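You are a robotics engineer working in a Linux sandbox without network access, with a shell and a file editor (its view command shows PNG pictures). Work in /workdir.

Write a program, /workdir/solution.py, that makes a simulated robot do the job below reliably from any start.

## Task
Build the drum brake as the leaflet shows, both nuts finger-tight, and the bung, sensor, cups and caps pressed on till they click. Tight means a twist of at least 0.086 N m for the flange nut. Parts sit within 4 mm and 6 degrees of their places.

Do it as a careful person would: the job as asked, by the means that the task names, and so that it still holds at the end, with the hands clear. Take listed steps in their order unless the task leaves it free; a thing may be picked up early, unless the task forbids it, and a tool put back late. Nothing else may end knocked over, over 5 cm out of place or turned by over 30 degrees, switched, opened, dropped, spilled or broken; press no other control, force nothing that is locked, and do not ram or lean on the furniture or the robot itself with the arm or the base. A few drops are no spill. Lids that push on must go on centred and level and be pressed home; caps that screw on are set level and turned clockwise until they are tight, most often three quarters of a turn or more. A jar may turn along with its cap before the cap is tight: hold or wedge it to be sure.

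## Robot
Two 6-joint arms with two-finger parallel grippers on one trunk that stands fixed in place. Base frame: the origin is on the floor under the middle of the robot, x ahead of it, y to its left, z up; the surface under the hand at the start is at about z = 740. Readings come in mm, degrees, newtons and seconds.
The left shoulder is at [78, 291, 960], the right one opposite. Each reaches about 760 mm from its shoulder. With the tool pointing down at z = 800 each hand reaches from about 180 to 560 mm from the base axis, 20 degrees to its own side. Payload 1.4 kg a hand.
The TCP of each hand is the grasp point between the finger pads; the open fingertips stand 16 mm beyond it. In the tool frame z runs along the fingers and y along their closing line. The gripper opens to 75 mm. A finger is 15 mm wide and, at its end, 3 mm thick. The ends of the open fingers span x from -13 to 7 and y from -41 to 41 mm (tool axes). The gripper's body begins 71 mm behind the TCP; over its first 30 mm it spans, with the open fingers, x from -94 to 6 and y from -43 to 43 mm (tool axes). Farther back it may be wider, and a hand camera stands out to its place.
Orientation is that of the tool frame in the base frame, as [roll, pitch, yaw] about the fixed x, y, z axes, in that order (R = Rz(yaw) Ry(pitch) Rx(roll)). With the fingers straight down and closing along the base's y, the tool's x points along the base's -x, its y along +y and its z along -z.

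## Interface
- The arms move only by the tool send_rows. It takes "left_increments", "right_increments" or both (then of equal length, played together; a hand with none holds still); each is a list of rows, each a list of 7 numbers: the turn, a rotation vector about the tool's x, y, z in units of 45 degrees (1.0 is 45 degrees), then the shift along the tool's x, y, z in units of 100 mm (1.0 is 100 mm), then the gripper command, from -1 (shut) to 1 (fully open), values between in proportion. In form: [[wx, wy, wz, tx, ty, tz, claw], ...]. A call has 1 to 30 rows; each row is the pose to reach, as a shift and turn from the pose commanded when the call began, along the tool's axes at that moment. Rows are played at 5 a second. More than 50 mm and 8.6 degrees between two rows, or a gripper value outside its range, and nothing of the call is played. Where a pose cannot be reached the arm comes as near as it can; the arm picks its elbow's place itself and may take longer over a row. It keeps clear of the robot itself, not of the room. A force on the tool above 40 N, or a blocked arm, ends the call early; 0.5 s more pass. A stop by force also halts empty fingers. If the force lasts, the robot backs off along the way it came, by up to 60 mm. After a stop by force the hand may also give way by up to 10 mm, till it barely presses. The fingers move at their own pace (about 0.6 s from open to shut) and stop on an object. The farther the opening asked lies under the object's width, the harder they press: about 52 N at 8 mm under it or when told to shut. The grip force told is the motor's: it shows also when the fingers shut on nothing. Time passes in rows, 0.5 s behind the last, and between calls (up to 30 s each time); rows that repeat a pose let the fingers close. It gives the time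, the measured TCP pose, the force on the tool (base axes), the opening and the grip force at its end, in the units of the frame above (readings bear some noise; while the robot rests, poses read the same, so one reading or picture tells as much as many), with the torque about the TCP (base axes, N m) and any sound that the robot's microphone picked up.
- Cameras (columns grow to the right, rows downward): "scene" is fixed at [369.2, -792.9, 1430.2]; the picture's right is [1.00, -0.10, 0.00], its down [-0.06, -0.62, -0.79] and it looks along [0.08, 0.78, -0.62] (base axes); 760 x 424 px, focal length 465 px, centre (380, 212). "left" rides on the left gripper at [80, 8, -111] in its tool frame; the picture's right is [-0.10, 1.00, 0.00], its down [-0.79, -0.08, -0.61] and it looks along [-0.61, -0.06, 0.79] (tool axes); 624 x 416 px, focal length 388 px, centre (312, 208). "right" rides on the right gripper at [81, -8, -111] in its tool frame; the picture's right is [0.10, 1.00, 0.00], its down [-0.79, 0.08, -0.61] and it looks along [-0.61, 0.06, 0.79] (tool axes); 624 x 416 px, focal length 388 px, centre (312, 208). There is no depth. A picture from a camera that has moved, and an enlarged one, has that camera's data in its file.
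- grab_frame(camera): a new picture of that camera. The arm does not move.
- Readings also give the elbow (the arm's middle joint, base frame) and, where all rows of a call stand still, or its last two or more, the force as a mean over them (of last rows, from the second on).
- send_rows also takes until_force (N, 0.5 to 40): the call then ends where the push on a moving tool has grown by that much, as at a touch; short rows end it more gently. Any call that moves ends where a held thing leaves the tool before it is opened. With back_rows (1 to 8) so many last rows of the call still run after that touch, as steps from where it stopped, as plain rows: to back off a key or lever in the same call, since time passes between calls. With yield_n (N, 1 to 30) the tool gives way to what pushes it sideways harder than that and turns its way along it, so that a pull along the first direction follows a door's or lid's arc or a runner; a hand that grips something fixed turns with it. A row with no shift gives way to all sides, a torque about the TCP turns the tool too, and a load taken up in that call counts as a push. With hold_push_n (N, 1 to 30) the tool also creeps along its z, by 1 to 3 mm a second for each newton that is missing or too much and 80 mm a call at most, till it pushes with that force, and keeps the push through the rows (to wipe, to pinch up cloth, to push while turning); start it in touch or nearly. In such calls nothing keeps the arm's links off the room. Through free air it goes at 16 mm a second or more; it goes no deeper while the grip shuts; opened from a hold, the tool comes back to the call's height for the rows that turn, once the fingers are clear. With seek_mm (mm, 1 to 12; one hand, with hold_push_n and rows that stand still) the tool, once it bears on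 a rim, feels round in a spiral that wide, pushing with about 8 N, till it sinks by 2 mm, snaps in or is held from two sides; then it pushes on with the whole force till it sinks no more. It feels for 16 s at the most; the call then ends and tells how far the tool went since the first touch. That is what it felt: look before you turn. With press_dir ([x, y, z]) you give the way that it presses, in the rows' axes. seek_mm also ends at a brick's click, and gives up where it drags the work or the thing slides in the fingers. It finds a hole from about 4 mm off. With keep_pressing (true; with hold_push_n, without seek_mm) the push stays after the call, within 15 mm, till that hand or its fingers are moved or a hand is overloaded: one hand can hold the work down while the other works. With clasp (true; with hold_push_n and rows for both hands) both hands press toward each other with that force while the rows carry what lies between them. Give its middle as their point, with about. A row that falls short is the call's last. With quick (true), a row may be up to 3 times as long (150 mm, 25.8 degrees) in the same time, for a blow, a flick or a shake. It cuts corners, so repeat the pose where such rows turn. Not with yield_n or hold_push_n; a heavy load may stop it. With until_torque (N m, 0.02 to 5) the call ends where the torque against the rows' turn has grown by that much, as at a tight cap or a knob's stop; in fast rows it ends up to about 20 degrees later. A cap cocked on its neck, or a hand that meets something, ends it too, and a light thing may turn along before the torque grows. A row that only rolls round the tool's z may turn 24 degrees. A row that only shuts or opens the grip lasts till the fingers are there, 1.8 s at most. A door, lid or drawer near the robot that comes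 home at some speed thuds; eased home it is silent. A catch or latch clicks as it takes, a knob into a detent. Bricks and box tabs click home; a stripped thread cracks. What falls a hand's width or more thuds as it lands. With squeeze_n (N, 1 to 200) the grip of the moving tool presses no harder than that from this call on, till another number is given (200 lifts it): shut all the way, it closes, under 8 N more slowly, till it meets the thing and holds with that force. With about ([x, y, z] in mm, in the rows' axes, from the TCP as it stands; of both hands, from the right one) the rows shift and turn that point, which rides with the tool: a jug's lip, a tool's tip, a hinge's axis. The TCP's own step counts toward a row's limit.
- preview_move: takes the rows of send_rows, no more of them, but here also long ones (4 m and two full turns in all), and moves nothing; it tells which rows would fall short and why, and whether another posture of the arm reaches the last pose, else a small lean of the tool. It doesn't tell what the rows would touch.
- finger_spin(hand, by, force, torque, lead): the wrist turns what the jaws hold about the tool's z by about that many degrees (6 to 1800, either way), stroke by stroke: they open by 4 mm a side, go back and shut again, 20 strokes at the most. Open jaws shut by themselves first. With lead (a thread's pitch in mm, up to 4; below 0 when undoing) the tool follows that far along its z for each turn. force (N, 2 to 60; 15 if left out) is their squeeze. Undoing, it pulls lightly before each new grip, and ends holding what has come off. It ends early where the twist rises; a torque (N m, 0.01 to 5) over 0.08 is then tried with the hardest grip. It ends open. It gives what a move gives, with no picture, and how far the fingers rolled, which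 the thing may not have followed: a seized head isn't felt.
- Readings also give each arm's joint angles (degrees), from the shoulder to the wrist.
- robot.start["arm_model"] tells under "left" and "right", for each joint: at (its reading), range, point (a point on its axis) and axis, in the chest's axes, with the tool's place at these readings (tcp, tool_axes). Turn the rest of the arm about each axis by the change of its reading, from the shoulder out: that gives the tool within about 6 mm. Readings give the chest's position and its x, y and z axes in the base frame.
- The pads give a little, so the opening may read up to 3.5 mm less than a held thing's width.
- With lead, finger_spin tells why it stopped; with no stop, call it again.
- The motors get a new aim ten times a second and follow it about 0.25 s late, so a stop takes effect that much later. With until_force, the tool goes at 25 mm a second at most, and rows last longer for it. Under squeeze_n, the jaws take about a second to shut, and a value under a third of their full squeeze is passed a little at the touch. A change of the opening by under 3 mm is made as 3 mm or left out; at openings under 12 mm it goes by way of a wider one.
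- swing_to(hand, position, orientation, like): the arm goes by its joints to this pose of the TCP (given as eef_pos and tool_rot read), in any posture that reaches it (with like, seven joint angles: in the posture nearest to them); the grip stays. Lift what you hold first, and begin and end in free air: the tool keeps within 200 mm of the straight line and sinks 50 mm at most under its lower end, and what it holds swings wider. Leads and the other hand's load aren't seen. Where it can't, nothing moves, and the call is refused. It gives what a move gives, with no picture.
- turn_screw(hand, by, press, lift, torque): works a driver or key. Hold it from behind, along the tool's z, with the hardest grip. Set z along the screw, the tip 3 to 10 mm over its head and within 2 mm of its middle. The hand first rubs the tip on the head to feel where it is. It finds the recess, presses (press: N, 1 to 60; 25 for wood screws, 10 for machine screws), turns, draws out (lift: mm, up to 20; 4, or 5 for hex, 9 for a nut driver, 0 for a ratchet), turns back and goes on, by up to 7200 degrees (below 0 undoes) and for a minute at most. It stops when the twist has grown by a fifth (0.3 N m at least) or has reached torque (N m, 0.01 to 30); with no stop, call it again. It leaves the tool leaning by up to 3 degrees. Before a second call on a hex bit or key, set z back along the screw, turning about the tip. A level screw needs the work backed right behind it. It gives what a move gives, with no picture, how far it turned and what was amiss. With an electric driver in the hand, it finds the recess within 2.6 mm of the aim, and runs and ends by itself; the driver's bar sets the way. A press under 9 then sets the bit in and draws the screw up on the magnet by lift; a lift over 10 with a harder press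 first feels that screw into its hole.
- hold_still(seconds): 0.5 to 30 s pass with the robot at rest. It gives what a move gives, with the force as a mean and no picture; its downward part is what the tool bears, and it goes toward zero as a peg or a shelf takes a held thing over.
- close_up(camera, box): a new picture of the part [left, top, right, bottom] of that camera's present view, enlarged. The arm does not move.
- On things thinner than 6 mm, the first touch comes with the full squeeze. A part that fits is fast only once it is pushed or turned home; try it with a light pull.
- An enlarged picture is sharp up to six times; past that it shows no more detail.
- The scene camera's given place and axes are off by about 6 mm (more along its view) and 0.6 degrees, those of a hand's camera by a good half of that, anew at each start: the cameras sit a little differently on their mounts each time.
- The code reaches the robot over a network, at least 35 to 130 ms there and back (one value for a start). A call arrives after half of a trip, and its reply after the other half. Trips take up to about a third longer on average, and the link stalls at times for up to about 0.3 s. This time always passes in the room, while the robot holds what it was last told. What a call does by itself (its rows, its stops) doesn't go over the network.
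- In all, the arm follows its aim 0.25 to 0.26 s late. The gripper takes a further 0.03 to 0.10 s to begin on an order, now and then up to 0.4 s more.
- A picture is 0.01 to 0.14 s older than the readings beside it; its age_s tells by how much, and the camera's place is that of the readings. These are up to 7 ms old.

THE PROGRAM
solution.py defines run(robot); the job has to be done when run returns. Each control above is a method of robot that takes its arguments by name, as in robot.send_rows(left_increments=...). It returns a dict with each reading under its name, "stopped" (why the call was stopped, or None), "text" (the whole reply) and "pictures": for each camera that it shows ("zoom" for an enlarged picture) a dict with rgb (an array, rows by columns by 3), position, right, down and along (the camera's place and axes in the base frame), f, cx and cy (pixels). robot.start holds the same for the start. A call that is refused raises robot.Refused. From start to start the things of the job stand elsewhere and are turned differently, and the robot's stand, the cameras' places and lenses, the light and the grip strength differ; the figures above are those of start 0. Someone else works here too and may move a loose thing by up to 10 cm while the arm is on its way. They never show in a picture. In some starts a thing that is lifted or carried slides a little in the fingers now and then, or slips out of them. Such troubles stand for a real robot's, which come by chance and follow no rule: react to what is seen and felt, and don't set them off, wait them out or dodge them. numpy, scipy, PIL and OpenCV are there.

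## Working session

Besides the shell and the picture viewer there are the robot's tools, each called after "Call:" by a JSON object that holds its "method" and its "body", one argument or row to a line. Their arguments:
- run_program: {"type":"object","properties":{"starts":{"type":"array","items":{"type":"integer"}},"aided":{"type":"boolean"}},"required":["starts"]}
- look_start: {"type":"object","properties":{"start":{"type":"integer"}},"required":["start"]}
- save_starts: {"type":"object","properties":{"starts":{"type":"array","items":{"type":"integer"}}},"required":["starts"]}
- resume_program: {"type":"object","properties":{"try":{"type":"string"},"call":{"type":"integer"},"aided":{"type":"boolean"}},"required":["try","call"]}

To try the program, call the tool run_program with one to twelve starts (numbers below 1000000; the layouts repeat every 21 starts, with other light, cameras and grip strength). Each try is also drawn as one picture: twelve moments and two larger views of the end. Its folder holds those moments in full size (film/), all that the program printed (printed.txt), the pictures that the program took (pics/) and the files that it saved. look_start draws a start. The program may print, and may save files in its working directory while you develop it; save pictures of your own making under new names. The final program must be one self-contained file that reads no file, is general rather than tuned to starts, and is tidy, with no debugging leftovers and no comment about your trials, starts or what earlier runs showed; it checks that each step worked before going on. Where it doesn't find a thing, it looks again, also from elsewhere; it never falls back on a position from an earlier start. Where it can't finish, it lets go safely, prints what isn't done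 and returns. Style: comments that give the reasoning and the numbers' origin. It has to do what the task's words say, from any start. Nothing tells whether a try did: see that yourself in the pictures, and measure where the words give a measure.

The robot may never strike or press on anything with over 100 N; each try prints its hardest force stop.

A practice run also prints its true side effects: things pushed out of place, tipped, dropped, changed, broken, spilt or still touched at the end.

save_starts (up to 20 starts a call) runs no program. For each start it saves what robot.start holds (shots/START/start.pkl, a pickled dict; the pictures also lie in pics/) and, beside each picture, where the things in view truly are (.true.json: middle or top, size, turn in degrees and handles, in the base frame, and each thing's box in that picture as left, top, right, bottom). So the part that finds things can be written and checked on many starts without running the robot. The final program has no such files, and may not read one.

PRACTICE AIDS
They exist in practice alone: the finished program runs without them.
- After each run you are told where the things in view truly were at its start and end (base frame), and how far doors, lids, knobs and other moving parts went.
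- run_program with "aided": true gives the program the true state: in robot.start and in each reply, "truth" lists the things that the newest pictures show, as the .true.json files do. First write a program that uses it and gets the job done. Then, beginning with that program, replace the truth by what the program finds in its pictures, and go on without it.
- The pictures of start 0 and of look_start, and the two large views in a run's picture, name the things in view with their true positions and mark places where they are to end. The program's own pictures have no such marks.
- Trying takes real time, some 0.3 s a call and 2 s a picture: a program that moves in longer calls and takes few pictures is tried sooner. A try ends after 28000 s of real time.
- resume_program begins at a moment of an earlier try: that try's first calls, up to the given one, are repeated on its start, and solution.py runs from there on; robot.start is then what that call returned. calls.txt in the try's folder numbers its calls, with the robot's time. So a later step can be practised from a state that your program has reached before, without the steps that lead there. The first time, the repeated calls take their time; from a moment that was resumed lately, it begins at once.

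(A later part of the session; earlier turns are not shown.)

```bash
cd /workdir/dev; wc -l src/*; cat src/40_arm.py
```

```text
  221 src/10_geo.py
  213 src/20_parts.py
  273 src/30_vision.py
  312 src/40_arm.py
  185 src/50_scene.py
  145 src/60_plan.py
  234 src/70_job.py
 1583 total


# ---------------------------------------------------------------- what is believed, and how surely

class Belief:
    """One Kalman filter for the errors of both arms and of all things, which keep their estimates themselves."""

    def __init__(self):
        self.cov, self.members = np.zeros((0, 0)), []

    def join(self, member, cov):
        """Takes a member in and tells its rows."""
        self.members.append(member)
        self.cov = block_diag(self.cov, cov)
        return slice(len(self.cov) - len(cov), len(self.cov))

    def widen(self, rows, slope):
        """A slope by some rows as one by all of them."""
        full = np.zeros((len(slope), len(self.cov)))
        full[:, rows] = slope
        return full

    def learn(self, slope, step, before, after):
        """Passes on that a quantity with this slope has moved by a step, and its covariance from before to after."""
        gain = np.linalg.solve(before, slope @ self.cov).T
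        for member in self.members:
            member.correct(gain[member.rows] @ step)
        self.cov -= gain @ (before - after) @ gain.T
        self.cov = (self.cov + self.cov.T) / 2

    def tie(self, rows, slope, noise):
        """From now on these rows' error is what the slope makes of the present errors, plus noise."""
        self.cov[rows] = slope @ self.cov
        self.cov[:, rows] = self.cov @ slope.T
        self.cov[rows, rows] += noise


# ---------------------------------------------------------------- the arms
# The links' sizes come from robot.start["arm_model"] and from readings at many poses. Each arm turns about an upright
# axis; shoulder, elbow and wrist pitch work in that plane; then the wrist leans sideways and rolls.

AXES = dict(left=np.array([60.0, 300.0, 960.0]), right=np.array([60.0, -300.0, 960.0]))
UPPER_ARM, FOREARM, WRIST_LINK, SHOULDER_OUT = 264.0, 252.3, 74.0, 20.0
WRIST_TO_TOOL = turn(y=180) @ shift(44.3, 0, 166.3)
STRETCH = 511.0          # from shoulder to wrist; a straighter elbow no longer follows well
ROW_SHIFT, ROW_TURN = 42.0, 7.5   # a little under what one row may do
# The first joint's link trails its motor by this much, as pictures of the plate showed, and the others' by less.
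BACKLASH = np.array([0.14, 0.04, 0.0, 0.0, 0.0, 0.0])
GIVE = 0.7               # mm that the aim lies beyond the reading for each newton that the tool presses with
TOUCH = 9.0              # N; friction and the heaviest part's weight show as up to 7


class Lost(Exception):
    """The held thing has left the fingers."""


def stance_of(side, pose):
    """A tool pose as the arm's azimuth, its wrist's distance out from and up from the shoulder, tilt, lean and roll."""
    wrist = pose @ inv(WRIST_TO_TOOL)
    x, y, z = wrist[:3, 3] - AXES[side]
    azimuth = np.degrees(np.arctan2(y, x))
    rot = turn(z=-azimuth) @ wrist
    tilt = -np.arctan2(rot[0, 2], rot[2, 2])
    return np.array([azimuth, np.hypot(x, y) - SHOULDER_OUT - WRIST_LINK * np.sin(tilt), z + WRIST_LINK * np.cos(tilt),
                     *np.degrees([tilt, np.arcsin(-rot[1, 2]), np.arctan2(rot[1, 0], rot[1, 1])])])


def pose_of(side, stance):
    azimuth, out, up, tilt, sideways, roll = stance
    return (shift(*AXES[side]) @ turn(z=azimuth) @ shift(SHOULDER_OUT + out, 0, up) @ turn(y=-tilt)
            @ shift(z=-WRIST_LINK) @ turn(x=sideways) @ turn(z=roll) @ WRIST_TO_TOOL)


def joints_of(stance):
    azimuth, out, up, tilt, sideways, roll = stance
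    bend = np.arccos(np.clip((out ** 2 + up ** 2 - UPPER_ARM ** 2 - FOREARM ** 2) / (2 * UPPER_ARM * FOREARM), -1, 0.9995))
    shoulder = np.arctan2(out, up) - np.arctan2(FOREARM * np.sin(bend), UPPER_ARM + FOREARM * np.cos(bend))
    shoulder, bend = np.degrees([shoulder, bend])
    return np.array([azimuth, shoulder, bend, 180 - tilt - shoulder - bend, sideways, roll])


def stance_at(joints):
    azimuth, shoulder, bend, pitch, sideways, roll = joints
    angles, links = np.radians([shoulder, shoulder + bend]), np.array([UPPER_ARM, FOREARM])
    return np.array([azimuth, links @ np.sin(angles), links @ np.cos(angles), 180 - shoulder - bend - pitch, sideways, roll])


def between(first, last, step=ROW_SHIFT):
    """Poses along the straight way from one pose to another."""
    way, spin = last[:3, 3] - first[:3, 3], to_twist(inv(first) @ last)[3:]
    count = int(max(norm(way) / step, norm(spin) / ROW_TURN)) + 1
    return [shift(*way * share) @ first @ turn(*spin * share) for share in np.arange(1, count + 1) / count]


class Arm:
    """One arm. Its true joints are the readings plus slowly changing offsets plus the play of the moment."""

    def __init__(self, robot, side, belief):
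        self.robot, self.side, self.belief = robot, side, belief
        self.offset, self.play, self.bend = np.zeros(6), np.zeros(6), np.eye(4)
        # The task tells of 2 to 6 degrees at the hand; pictures of the plate put nearly all of it in the wrist.
        self.rows = belief.join(self, block_diag(spread(0.4, 1.0, 1.4, 2.5, 2, 3), spread(0.1, *[0.05] * 5),
                                                 spread(2, 1.5, 5, 0.3, 0.6, 0.3)))
        self.read(robot.start)
        self.command, self.claw, self.load, self.sounds = self.reading, 1.0, None, ""
        data = robot.start["pictures"][side]
        camera = shift(*data["position"])
        camera[:3, :3] = Rotation.from_matrix(np.c_[data["right"], data["down"], data["along"]]).as_matrix()
        self.mount = inv(self.reading) @ camera
        self.calibrate(Picture(data, None))

    def correct(self, change):
        self.offset, self.play = self.offset + change[:6], self.play + change[6:12]
        self.bend = self.bend @ from_twist(change[12:])

    def read(self, reply):
        self.reading = shift(*reply[self.side + "_eef_pos"])
        self.reading[:3, :3] = Rotation.from_euler("xyz", reply[self.side + "_tool_rot"], degrees=True).as_matrix()
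        self.joints = joints_of(stance_of(self.side, self.reading))
        self.width, self.force = reply[self.side + "_width"], np.array(reply[self.side + "_force"])

    def follow(self, reply):
        """Takes a reply's readings in. Whatever has moved is less sure than before."""
        before, was, force = self.joints, self.reading, self.force
        self.read(reply)
        self.sounds += str(reply.get("heard") or "")
        moved, far = self.joints - before, norm(self.reading[:3, 3] - was[:3, 3])
        far += 3 * norm(to_twist(inv(was) @ self.reading)[3:])
        kept = np.exp(-far / 6)
        self.play = np.clip(self.play * np.where(BACKLASH > 0, 1, kept) - moved * (BACKLASH > 0),
                            -np.maximum(BACKLASH, np.abs(self.play)), np.maximum(BACKLASH, np.abs(self.play)))
        # A push bends the joints, by about 0.2 mm at the tool for each newton.
        bent = spread(0.01, 0.02, 0.03, 0.04, 0.02, 0) * max(norm(self.force - force) - 2, 0) ** 2
        noise = block_diag(spread(0.03, 0.05, 0.05, 0.1, 0.1, 0.1) * far / 200,
                           spread(0.05, 0.03, 0.04, 0.08, 0.08, 0.1) * (1 - kept ** 2) + bent, np.zeros((6, 6)))
        self.belief.tie(self.rows, self.belief.widen(self.rows, np.diag([1] * 6 + [kept] * 6 + [1] * 6)), noise)

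    def tool_at(self, joints):
        return pose_of(self.side, stance_at(joints + self.offset + self.play)) @ self.bend

    @property
    def tool(self):
        """The tool's true pose, as far as it is known."""
        return self.tool_at(self.joints)

    @property
    def camera(self):
        return self.tool @ self.mount

    def slope(self):
        """How the tool's true pose changes with the filter's errors."""
        back = inv(self.tool)
        by_joint = np.array([to_twist(back @ self.tool_at(self.joints + step)) / 0.01 for step in 0.01 * np.eye(6)]).T
        return self.belief.widen(self.rows, np.c_[by_joint, by_joint, np.eye(6)])

    def stance_for(self, goal):
        """The stance that will be read when the tool truly is at the goal; longer than the arm if that is too far."""
        stance = stance_of(self.side, goal @ inv(self.bend))
        joints = joints_of(stance)
        return stance + stance_at(joints - self.offset) - stance_at(joints)

    def strain(self, goal):
        """How awkward a true pose is for the arm: small in the middle of its ranges, infinite beyond them."""
        stance = self.stance_for(goal)
        _, _, bend, pitch, sideways, roll = joints_of(stance)
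        stretch = norm(stance[1:3])
        # The wrist pitches to 88 degrees from a line that is 14 degrees off the forearm's, and rolls to 118.
        if stretch > STRETCH or bend > 140 or abs(pitch - 14) > 82 or abs(sideways) > 70 or abs(roll) > 112:
            return np.inf
        return (max(stretch - 470, 0) / 25) ** 2 + (roll / 90) ** 2 + (sideways / 40) ** 2

    def act(self, control, aim=None, **arguments):
        """Calls one of the robot's moves. Tells why it stopped, if it didn't get to its aim."""
        width, reply = self.width, control(**arguments)
        self.follow(reply)
        stopped = reply["stopped"] or ("out of reach" if "out of reach" in reply["text"] else None)
        self.command = self.reading if stopped else shift(*-GIVE * self.force) @ self.reading if aim is None else aim
        if self.load and self.width < 0.4 * width:
            raise Lost
        return stopped

    def send(self, commands, **options):
        """Plays commanded poses."""
        for first in range(0, len(commands), 30):
            some = commands[first:first + 30]
            steps = [to_twist(inv(self.command) @ pose) for pose in some]
            options[self.side + "_increments"] = [[*map(float, np.r_[step[3:] / 45, step[:3] / 100, self.claw])] for step in steps]
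            stopped = self.act(self.robot.send_rows, None if "hold_push_n" in options else some[-1], **options)
            if stopped:
                return stopped
        return None

    def set_width(self, width):
        """Sets the opening that goes with the next rows."""
        self.claw = float(np.clip(width / 37.5 - 1, -1, 1))

    def open_to(self, width):
        self.set_width(width)
        self.send([self.command])

    def aim_for(self, goal):
        """The command for a true pose, as a step from the present one, so that the present sag is made up for."""
        way = joints_of(self.stance_for(goal)) - self.joints - self.play
        slack = (BACKLASH * np.sign(way) + self.play) * np.minimum(np.abs(way) / 0.05, 1) * (BACKLASH > 0)
        wanted = pose_of(self.side, stance_at(self.joints + way + slack))
        aim = shift(*(wanted[:3, 3] - self.reading[:3, 3])) @ self.command
        aim[:3, :3] = wanted[:3, :3] @ self.reading[:3, :3].T @ self.command[:3, :3]
        return aim

    def steady(self, goal, within, point=(0, 0, 0)):
        """The same goal for a point of the tool, without turning if it is only by so little: the wrist sticks most."""
        if norm(to_twist(inv(self.tool) @ goal)[3:]) > within:
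            return goal
        return shift(*apply(goal, point) - apply(self.tool, point)) @ self.tool

    def glide(self, goal, step=ROW_SHIFT, **options):
        """Goes straight to a true pose."""
        return self.send(between(self.command, self.aim_for(goal), step), **options)

    def settle(self, goal, across=1.0, up=1.0):
        """Nudges the tool to a true pose. The joints stick and slip, so that full steps would only swing round it."""
        for share in (0.8, 0.6, 0.6, 0.5, 0.5):
            miss, spin = (goal - self.tool)[:3, 3], to_twist(inv(self.tool) @ goal)[3:]
            if norm(miss[:2]) < across and abs(miss[2]) < up and norm(spin) < 1.5 or norm(self.force) > TOUCH:
                break
            self.glide(shift(*share * miss) @ self.tool @ turn(*share * spin * (norm(spin) > 1.5)))

    def wriggle(self, goal, radius, rows, twist=0.0, about=None):
        """Goes to a true pose in dying circles, which free the joints of their friction and let a bevel find its way."""
        first, last = self.command, self.aim_for(goal)
        pivot = last[:3, 3] if about is None else last[:3, 3] + about - goal[:3, 3]
        commands = []
        for row in range(1, rows + 1):
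            size, angle = min(2 * (1 - row / rows), 1), 2.2 * row
            drop = (first[2, 3] - last[2, 3]) * max(1 - 1.5 * row / rows, 0)
            commands.append(shift(*pivot + (size * radius * np.cos(angle), size * radius * np.sin(angle), drop))
                            @ turn(z=size * twist * np.sin(1.5 * row)) @ shift(*-pivot) @ last)
        return self.send(commands)

    def press(self, most=37.0):
        """Presses down till a click is heard, then eases off. The robot stops at 40 N; push fits take up to 30."""
        start = self.command
        while "snap" not in self.sounds and self.force[2] < most and start[2, 3] - self.command[2, 3] < 50:
            # The soft arm also pushes sideways, which would jam the part: give way to that.
            step = np.r_[0.2 * self.force[:2], -np.clip(0.5 * (most - self.force[2]), 2, 7)]
            if self.send(between(self.command, shift(*step) @ self.command, 2.5)):
                break
        self.ease(start)
        return "snap" in self.sounds

    def ease(self, above=None):
        """Takes the push off the tool, on the way back to a command from before the push."""
        above = self.command if above is None else above
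        for _ in range(5):
            if abs(self.force[2]) < 3.5:
                break
            aim = above.copy()
            aim[2, 3] = self.command[2, 3] + 0.75 * self.force[2]
            self.send(between(self.command, aim, 6))

    def travel(self, goal, clear=FLOOR + 55):
        """Goes up, over and down to a true pose, with the hand and its load above the given height on the way over."""
        body = np.r_[hand_shape(75).corners, apply(self.load.pose, self.load.kind.shape.corners) if self.load else np.zeros((0, 3))]

        def raised(stance):
            stance = stance + (0, 0, max(clear - apply(pose_of(self.side, stance), body)[:, 2].min(), 0), 0, 0, 0)
            stance[1] = min(stance[1], np.sqrt(max(STRETCH ** 2 - stance[2] ** 2, 0)))
            return stance

        def drawn_in(stance):
            return stance - (0, max(norm(pose_of(self.side, stance)[:2, 3] - AXES[self.side][:2]) - 550, 0), 0, 0, 0, 0)

        first, last = stance_of(self.side, self.command), self.stance_for(goal)
        corners = [raised(first), raised(last)]
        # The leaflet stands behind the plate: a wide swing keeps well inside of it.
        if abs(first[0] - last[0]) > 8:
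            corners[1:1] = [drawn_in(stance) for stance in corners]
        way = [raised(a + (b - a) * share) for a, b in zip(corners, corners[1:])
               for share in np.linspace(0, 1, 2 + int(np.abs((b - a) / (3, 36, 36, 5, 6, 6)).max()))]
        commands = [self.command]
        # Repeated poses keep the arm, which follows a quarter of a second late, from cutting the two corners.
        for stance in way[:1] + way + way[-1:] + [last]:
            commands += between(commands[-1], pose_of(self.side, stance))
        return self.send(commands[1:])

    def picture(self, box=None):
        reply = (self.robot.grab_frame(camera=self.side) if box is None
                 else self.robot.close_up(camera=self.side, box=[float(edge) for edge in box]))
        return Picture(next(iter(reply["pictures"].values())), self.white)

    def picture_of(self, points):
        """A picture that is enlarged round these points, but not beyond the detail that the shapes are true to."""
        pixels, size = self.lens.project(apply(inv(self.camera), points)), self.lens.size
        low, high = np.clip(pixels.min(0) - 20, 0, size), np.clip(pixels.max(0) + 20, 0, size)
        half = size / 2 * max(((high - low) / size).max(), 0.4)
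        middle = np.clip((low + high) / 2, half, size - half)
        return self.picture([*middle - half, *middle + half] if half[0] < 0.4 * size[0] else None)

    def hand(self):
        """The hand as its camera sees it."""
        return hand_shape(round(self.width, 1)).at(inv(self.mount))

    def calibrate(self, picture):
        """Finds the camera's true place from the open fingers, and its colour cast from the table."""
        colours = picture.rgb[picture.covered(self.hand()) == 0]
        bright = colours.sum(1, dtype=int)
        self.white = picture.white = np.median(colours[bright > 0.8 * np.percentile(bright, 90)], 0)
        self.lens = picture
        cov = carry(self.mount) @ spread(3, 3, 3, 0.35, 0.35, 0.35) @ carry(self.mount).T
        fit = fit_shape(picture, hand_shape(round(self.width, 1)), inv(self.mount), cov)
        if fit and fit.quality > 0.5:
            self.mount = inv(fit.pose)
```

```bash
cd /workdir/dev; cat src/50_scene.py src/60_plan.py
```

```text
# ---------------------------------------------------------------- the things on the table

NEAR_EDGE = 270.0   # the table begins a little beyond this x
LEAFLET = 145.0     # the leaflet's foot is at least this far behind the plate's middle


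class Thing:
    """One thing. Its pose is in the base frame, or in the tool's frame while a hand holds it."""

    def __init__(self, belief, kind):
        self.belief, self.kind, self.pose = belief, kind, np.eye(4)
        self.holder = self.seat = None
        self.rows = belief.join(self, np.eye(6))

    def restart(self, pose, *sigmas):
        """Forgets what was known. The sigmas are along and about the axes that the pose is given in."""
        self.pose, rot = pose, block_diag(pose[:3, :3], pose[:3, :3])
        self.belief.tie(self.rows, np.zeros((6, len(self.belief.cov))), rot.T @ spread(*sigmas) @ rot)

    def correct(self, change):
        self.pose = self.pose @ from_twist(change)

    @property
    def place(self):
        return self.holder.tool @ self.pose if self.holder else self.pose

    @property
    def middle(self):
        return apply(self.place, self.kind.middle)

    @property
    def corners(self):
        return apply(self.place, self.kind.shape.corners)

    def slope(self):
        """How its place changes with the filter's errors."""
        own = self.belief.widen(self.rows, np.eye(6))
        return own + carry(inv(self.pose)) @ self.holder.slope() if self.holder else own

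    def doubt(self, *sigmas):
        """Allows for its having moved, along and about its own axes."""
        self.belief.cov[self.rows, self.rows] += spread(*sigmas)


@dataclass
class Sighting:
    kind: Kind
    place: np.ndarray
    score: float
    view: int     # tells the pictures apart

    @property
    def middle(self):
        return apply(self.place, self.kind.middle)


class Scene:
    """Finds the things and keeps track of them."""

    def __init__(self, robot):
        self.belief, self.things, self.plate, self.views = Belief(), [], None, 0
        self.arms = [Arm(robot, side, self.belief) for side in AXES]

    def add(self, kind, pose, *sigmas):
        self.things.append(Thing(self.belief, kind))
        self.things[-1].restart(pose, *sigmas)
        return self.things[-1]

    def around(self, arm, middle, size, *but):
        """All that may hide, or lie behind, something at this place, in the camera's frame."""
        back, shape = inv(arm.camera), arm.hand()
        aim = apply(back, middle)
        for thing in self.things:
            other = apply(back, thing.middle)
            reach = size / norm(aim) + thing.kind.size / norm(other)
            if thing not in but and norm(unit(other) - unit(aim)) < 1.2 * reach:
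                shape += thing.kind.shape.plain().at(back @ thing.place)
        return shape

    def measure(self, arm, picture, thing, maybe=None, least=0.4):
        """Fits a thing to a picture and, if it is there, learns from that. Tells the fit's quality.

        Maybe it has moved, by about so many mm and degrees: that is believed only if it makes for a better fit."""
        pose, size = inv(arm.camera) @ thing.place, norm(thing.kind.shape.corners - thing.kind.middle).mean()
        slope = thing.slope() - carry(inv(thing.place) @ arm.tool) @ arm.slope()
        # The model and the picture's blur put an outline off by a little, which tells most on the distance.
        ray = pose[:3, 3] @ pose[:3, :3]
        blurred = 0.06 + 0.2 * norm(ray) / picture.focal
        noise = spread(*[0.08] * 3, *[0.1 + np.degrees(blurred / size)] * 3)
        noise[:3, :3] += np.outer(ray, ray) * (blurred / size) ** 2
        before = slope @ self.belief.cov @ slope.T + noise
        others = self.around(arm, thing.middle, 1.3 * size, thing)
        fit = fit_shape(picture, thing.kind.shape, pose, before, others)
        if fit and maybe:
            moved = fit_shape(picture, thing.kind.shape, pose, before + spread(*maybe), others)
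            if moved and moved.quality > max(fit.quality + 0.05, least) and moved.length > 0.7 * fit.length:
                thing.doubt(*maybe)
                fit, before = moved, before + spread(*maybe)
        if fit and fit.quality > least:
            self.belief.learn(slope, to_twist(inv(pose) @ fit.pose), before, np.linalg.inv(np.linalg.inv(before) + fit.information))
        return fit.quality if fit else 0.0

    def look(self, arm, things, points=None, maybe=None):
        """Measures things in one picture, which is enlarged round the points, if there are any. Tells how well the last
        thing fits, which is the one that may have moved."""
        picture = arm.picture() if points is None else arm.picture_of(points)
        for thing in things[:-1]:
            self.measure(arm, picture, thing)
        return self.measure(arm, picture, things[-1], maybe)

    def viewpoint(self, arm, point, distance, tilt=-15, sideways=0, roll=0, beyond=0.3):
        """A pose from which the camera sees a point just beyond the fingertips, as steeply as the arm can."""
        ahead = apply(arm.mount, distance * unit(np.array([0, -beyond, 1])))
        x, y, _ = point - AXES[arm.side]
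        for tilt in range(tilt, 56, 5):
            goal = (shift(*point) @ turn(z=np.degrees(np.arctan2(y, x))) @ turn(y=-tilt) @ turn(x=sideways)
                    @ turn(z=roll) @ turn(y=180) @ shift(*-ahead))
            if arm.strain(goal) < 3:
                return goal
        return None

    def park(self, arm):
        """Draws an arm back to its own side, clear of the other one and of the table."""
        x, y, _ = AXES[arm.side]
        arm.travel(shift(x + 230, 1.25 * y, TABLE + 190) @ turn(z=0.06 * y) @ turn(y=180))

    def find_plate(self, arm, picture):
        """Looks for the round plate, then for its turn. It stands level at a known height."""
        hidden = picture.covered(arm.hand())
        wanted = (hidden == 0) & (self.on_table(arm, picture)[..., 0] > NEAR_EDGE)
        for place in propose(picture, arm.camera, DISH, shift(z=FLOOR), "table", wanted, hidden, 1):
            fits = [fit_shape(picture, PLATE.shape, inv(arm.camera) @ shift(*place[:3, 3]) @ turn(z=yaw),
                              spread(4, 4, 8, 2.5, 2.5, 8), arm.hand()) for yaw in range(0, 360, 20)]
            fit = max(filter(None, fits), key=lambda fit: fit.quality, default=None)
            if fit and fit.quality > 0.45:
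                place = arm.camera @ fit.pose
                self.plate = self.add(PLATE, shift(*place[:2, 3], FLOOR) @ turn(z=heading(place)), 20, 20, 0.3, 0.05, 0.05, 4)

    def on_table(self, arm, picture):
        """Where each pixel's ray meets the table; nowhere, if it is too flat."""
        rays = unit(picture.rays(np.dstack(np.meshgrid(*map(np.arange, picture.size))))) @ arm.camera[:3, :3].T
        return np.where(rays[..., 2:] < -0.45, arm.camera[:3, 3] + rays * (TABLE - arm.camera[2, 3]) / rays[..., 2:], -np.inf)

    def search(self, arm, picture, wishes):
        """Sightings of parts, for wishes of (kind, angle it is tipped by, ground it lies on)."""
        camera, sightings = arm.camera, []
        hidden = cv2.dilate(picture.covered(arm.hand()), np.ones((5, 5), np.uint8))
        points = self.on_table(arm, picture)
        wanted = (points[..., 0] > NEAR_EDGE) & (hidden + picture.covered(PLATE.shape.at(inv(camera) @ self.plate.pose)) == 0)
        # The leaflet stands behind the plate and shows all parts, but none in strong colours at its true size.
        behind = (points[..., 0] > self.plate.pose[0, 3] + LEAFLET) & (np.abs(points[..., 1] - self.plate.pose[1, 3]) < 330)
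        for kind, tipped, ground in wishes:
            rest = kind.rest(tipped, RAILS if ground == "tray" else TABLE)
            allowed = wanted & ~behind if kind.paint in ("metal", "grey", "brown") else wanted
            for place in propose(picture, camera, kind, rest, ground, allowed, hidden, len(kind.seats) + 1 + (kind.paint == "metal")):
                others = self.around(arm, apply(place, kind.middle), kind.size, *[t for t in self.things if t is not self.plate])
                fit = fit_shape(picture, kind.shape, inv(camera) @ place, spread(1, 1, 1.5, 0.7, 0.7, 1.5), others, ground)
                edges = fit and Edges(picture, kind.shape, fit.pose, others, 200, ground)
                if edges and len(edges) > 12:
                    found = camera @ fit.pose @ inv(rest)
                    sightings.append(Sighting(kind, shift(*found[:2, 3]) @ turn(z=heading(found)) @ rest,
                                              edges.agreement(picture, fit.pose[None], 1.0, 200)[0], self.views))
        self.views += 1
        return sightings


def choose(sightings, counts):
    """The best sightings that don't get in each other's way, so many of each kind at most."""
    def worth(one):
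        """A true thing shows at the same place from elsewhere, too."""
        again = [other.score for other in sightings
                 if other.kind is one.kind and other.view != one.view and norm(other.middle - one.middle) < 12]
        return one.score + 0.15 * max(again, default=0)

    chosen = []
    for one in sorted(sightings, key=worth, reverse=True):
        rivals = [other for other in chosen if TRAY not in (one.kind, other.kind) and one.kind.in_tray == other.kind.in_tray]
        free = all(norm(other.middle - one.middle) > (12 if other.view == one.view else 20) and not
                   (one.kind.size > 60 < other.kind.size and one.kind.paint == other.kind.paint and norm(other.middle - one.middle) < 50)
                   for other in rivals)
        if free and one.score > 0.35 and sum(other.kind is one.kind for other in chosen) < counts.get(one.kind, 0):
            chosen.append(one)
    return chosen


# ---------------------------------------------------------------- choosing a grasp

# The fingertips touch things 2 mm sooner than their pictures suggest.
FEELER = FINGER_RINGS + (FINGER_RINGS[..., 2:] > 0) * 2.0 * UP
FINGER_SIDE = np.r_[FEELER[:, 0], FEELER[::-1, 3]] * (1, 0, 1)
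# The gripper's body and the camera on its bracket, as the scene camera shows them, with a little to spare.
HAND_BOXES = [np.array([(x, y, z) for x in xs for y in (-half, half) for z in zs], float)
              for xs, half, zs in (((-98, 12), 69, (-94, -53)), ((-48, 101), 22, (-144, -107)), ((-85, 0), 45, (-240, -90)))]


@lru_cache(maxsize=None)
def hand_pieces(shut, opened):
    """Convex hulls round the half of the hand at y > 0, while it opens from one width to another."""
    fingers = [np.concatenate([FEELER[some].reshape(-1, 3) + (0, width / 2, 0) for width in (shut, opened)])
               for some in (slice(3, 6), slice(2, 4), slice(0, 3))]
    return [(points, np.unique(ConvexHull(points).equations.round(6), axis=0)) for points in fingers + HAND_BOXES]


def clearance(tool, points, shut, opened):
    """The gap between the hand and the table or the points. Heights are known best, so 2 mm less of it will do there."""
    points = apply(inv(tool), points - 2 * UP)
    points[:, 1] = np.abs(points[:, 1])
    gap = 6.0
    for corners, planes in hand_pieces(shut, opened):
        near = points[((points > corners.min(0) - gap) & (points < corners.max(0) + gap)).all(1)]
        lowest = apply(tool, np.r_[corners, corners * (1, -1, 1)])[:, 2].min()
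        gap = min(gap, lowest - TABLE + 2, (near @ planes[:, :3].T + planes[:, 3]).max(1).min(initial=gap))
    return gap


@dataclass
class Grasp:
    grip: Grip
    tool: np.ndarray   # in the part's frame
    cost: float

    @property
    def opening(self):
        return min(max(self.grip.width + 8, 14), 75)   # under 12 mm, the fingers would go by way of a wider opening


@lru_cache(maxsize=None)
def grasps_of(kind):
    """Each grip from both sides, with the tool tilted about the closing line: so the arm reaches much farther."""
    grasps = []
    for grip in kind.grips:
        for tilt in range(-44, 61, 4):
            tilted = turn(y=180 - tilt)
            a = apply(tilted, FINGER_SIDE)
            b, height = np.roll(a, -1, 0), a[:, 2].min() + grip.sink
            cut = (a[:, 2] > height) != (b[:, 2] > height)
            ends = a[cut, 0] + (height - a[cut, 2]) / (b - a)[cut, 2] * (b - a)[cut, 0]
            middle = np.clip(ends.mean(), a[a[:, 2].argmin(), 0] - 5, a[a[:, 2].argmin(), 0] + 5)
            # A tilted finger may also stop short of the part's middle, to stay clear of what is behind it.
            for side, swing, short in product((0, 180) if kind.symmetry == 1 else (0,), grip.swings, (0, 4) if tilt > 30 else (0,)):
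                tool = (shift(*grip.point) @ turn(z=grip.yaw + side) @ turn(x=swing)
                        @ shift(-middle - short, 0, -height) @ tilted)
                grasps.append(Grasp(grip, tool, grip.cost + (tilt / 35) ** 2 + (swing / 20) ** 2 + short / 2))
    return grasps


@dataclass
class Plan:
    cost: float
    arm: Arm
    grasp: Grasp
    first: np.ndarray   # the turns of the part's frame that the grasp goes with, where it lies and where it is to go
    last: np.ndarray
    way_in: np.ndarray  # level steps that take the hand, and then the part, round the plate's rim
    way_out: np.ndarray


class Site:
    """One end of a part's way, with what is near it."""

    def __init__(self, scene, thing, place):
        self.place, self.kind = place, thing.kind
        middle = apply(place, thing.kind.middle)
        points = np.concatenate([apply(other.place, other.kind.shape.cloud) for other in scene.things if other is not thing])
        self.points = points[norm(points[:, :2] - middle[:2]) < 150 + thing.kind.size]
        self.own = apply(place, thing.kind.shape.cloud)
        self.ways_in = self.ways_out = [np.zeros(3)]
        if self.own[:, 2].min() < RAILS - 3:
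            self.ways_in = np.outer((0, 8, 16, 28, 45), unit((middle - scene.plate.pose[:3, 3]) * (1, 1, 0)))
            self.ways_out = [way for way in self.ways_in if norm((self.own + way - scene.plate.pose[:3, 3])[:, :2]).min() > 116]

    def options(self, arm, grasp):
        """The turns under which the arm can take this grasp here, the easiest first: (strain, turn)."""
        found = []
        for turned in self.kind.turns():
            tool = self.place @ turned @ grasp.tool
            # A tipped round part is taken with the closing line level.
            if lean(self.place) % 180 < 1 or abs(tool[2, 1]) < 0.05:
                found.append((arm.strain(tool), turned))
        return sorted((one for one in found if one[0] < np.inf), key=lambda one: one[0])

    def best(self, options, grasp):
        """The cheapest of these options that leaves room for the hand: (cost, turn, way in, way out)."""
        def easiest(tool, ways, shut, opened, past_it):
            best = np.inf, None
            for way in ways:
                steps = [shift(*way * share + lift * UP) @ tool for share, lift in ((0.5, 0), (1, 1), (1, 10), (1, 22), (1, 36))]
                gap = min(clearance(step, self.points, shut, opened) for step in [tool] + steps)
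                if past_it and way.any():
                    gap = min(gap, *(clearance(step, self.own, opened, opened + 0.1) for step in steps))
                if gap > 1.5:
                    best = min(best, (norm(way) / 40 + max(4.5 - gap, 0) ** 2 / 4, way), key=lambda one: one[0])
                if gap > 4:
                    break
            return best

        best, width, opening = (np.inf, None, None, None), grasp.grip.width, grasp.opening
        for strain, turned in options:
            tool = self.place @ turned @ grasp.tool
            if (strain < best[0] and clearance(tool, self.points, width + 2, opening) > 1.5
                    and clearance(tool, self.own, opening, opening + 0.1) > 2):
                cost_in, way_in = easiest(tool, self.ways_in, width + 2, opening, True)
                cost_out, way_out = (easiest(tool, self.ways_out, width, width + 2, False) if len(self.ways_in) > 1
                                     else (cost_in, way_in))
                if strain + cost_in + cost_out < best[0]:
                    best = strain + cost_in + cost_out, turned, way_in, way_out
        return best


def plan_move(scene, thing, first, last):
    """The best plan to take a thing from one place to another with one grasp, or None."""
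    sites, tries = [Site(scene, thing, place) for place in (first, last)], []
    for arm in scene.arms:
        for grasp in grasps_of(thing.kind):
            picks = sites[0].options(arm, grasp)
            puts = picks and sites[1].options(arm, grasp)
            if puts:
                tries.append((grasp.cost + picks[0][0] + puts[0][0], arm, grasp, picks, puts))
    best = None
    for least, arm, grasp, picks, puts in sorted(tries, key=lambda one: one[0]):
        if best and least >= best.cost:
            break
        put = sites[1].best(puts, grasp)
        pick = sites[0].best(picks, grasp) if put[0] < np.inf else put
        cost = grasp.cost + pick[0] + put[0]
        if cost < (best.cost if best else np.inf):
            best = Plan(cost, arm, grasp, pick[1], put[1], pick[2], pick[3])
    return best
```

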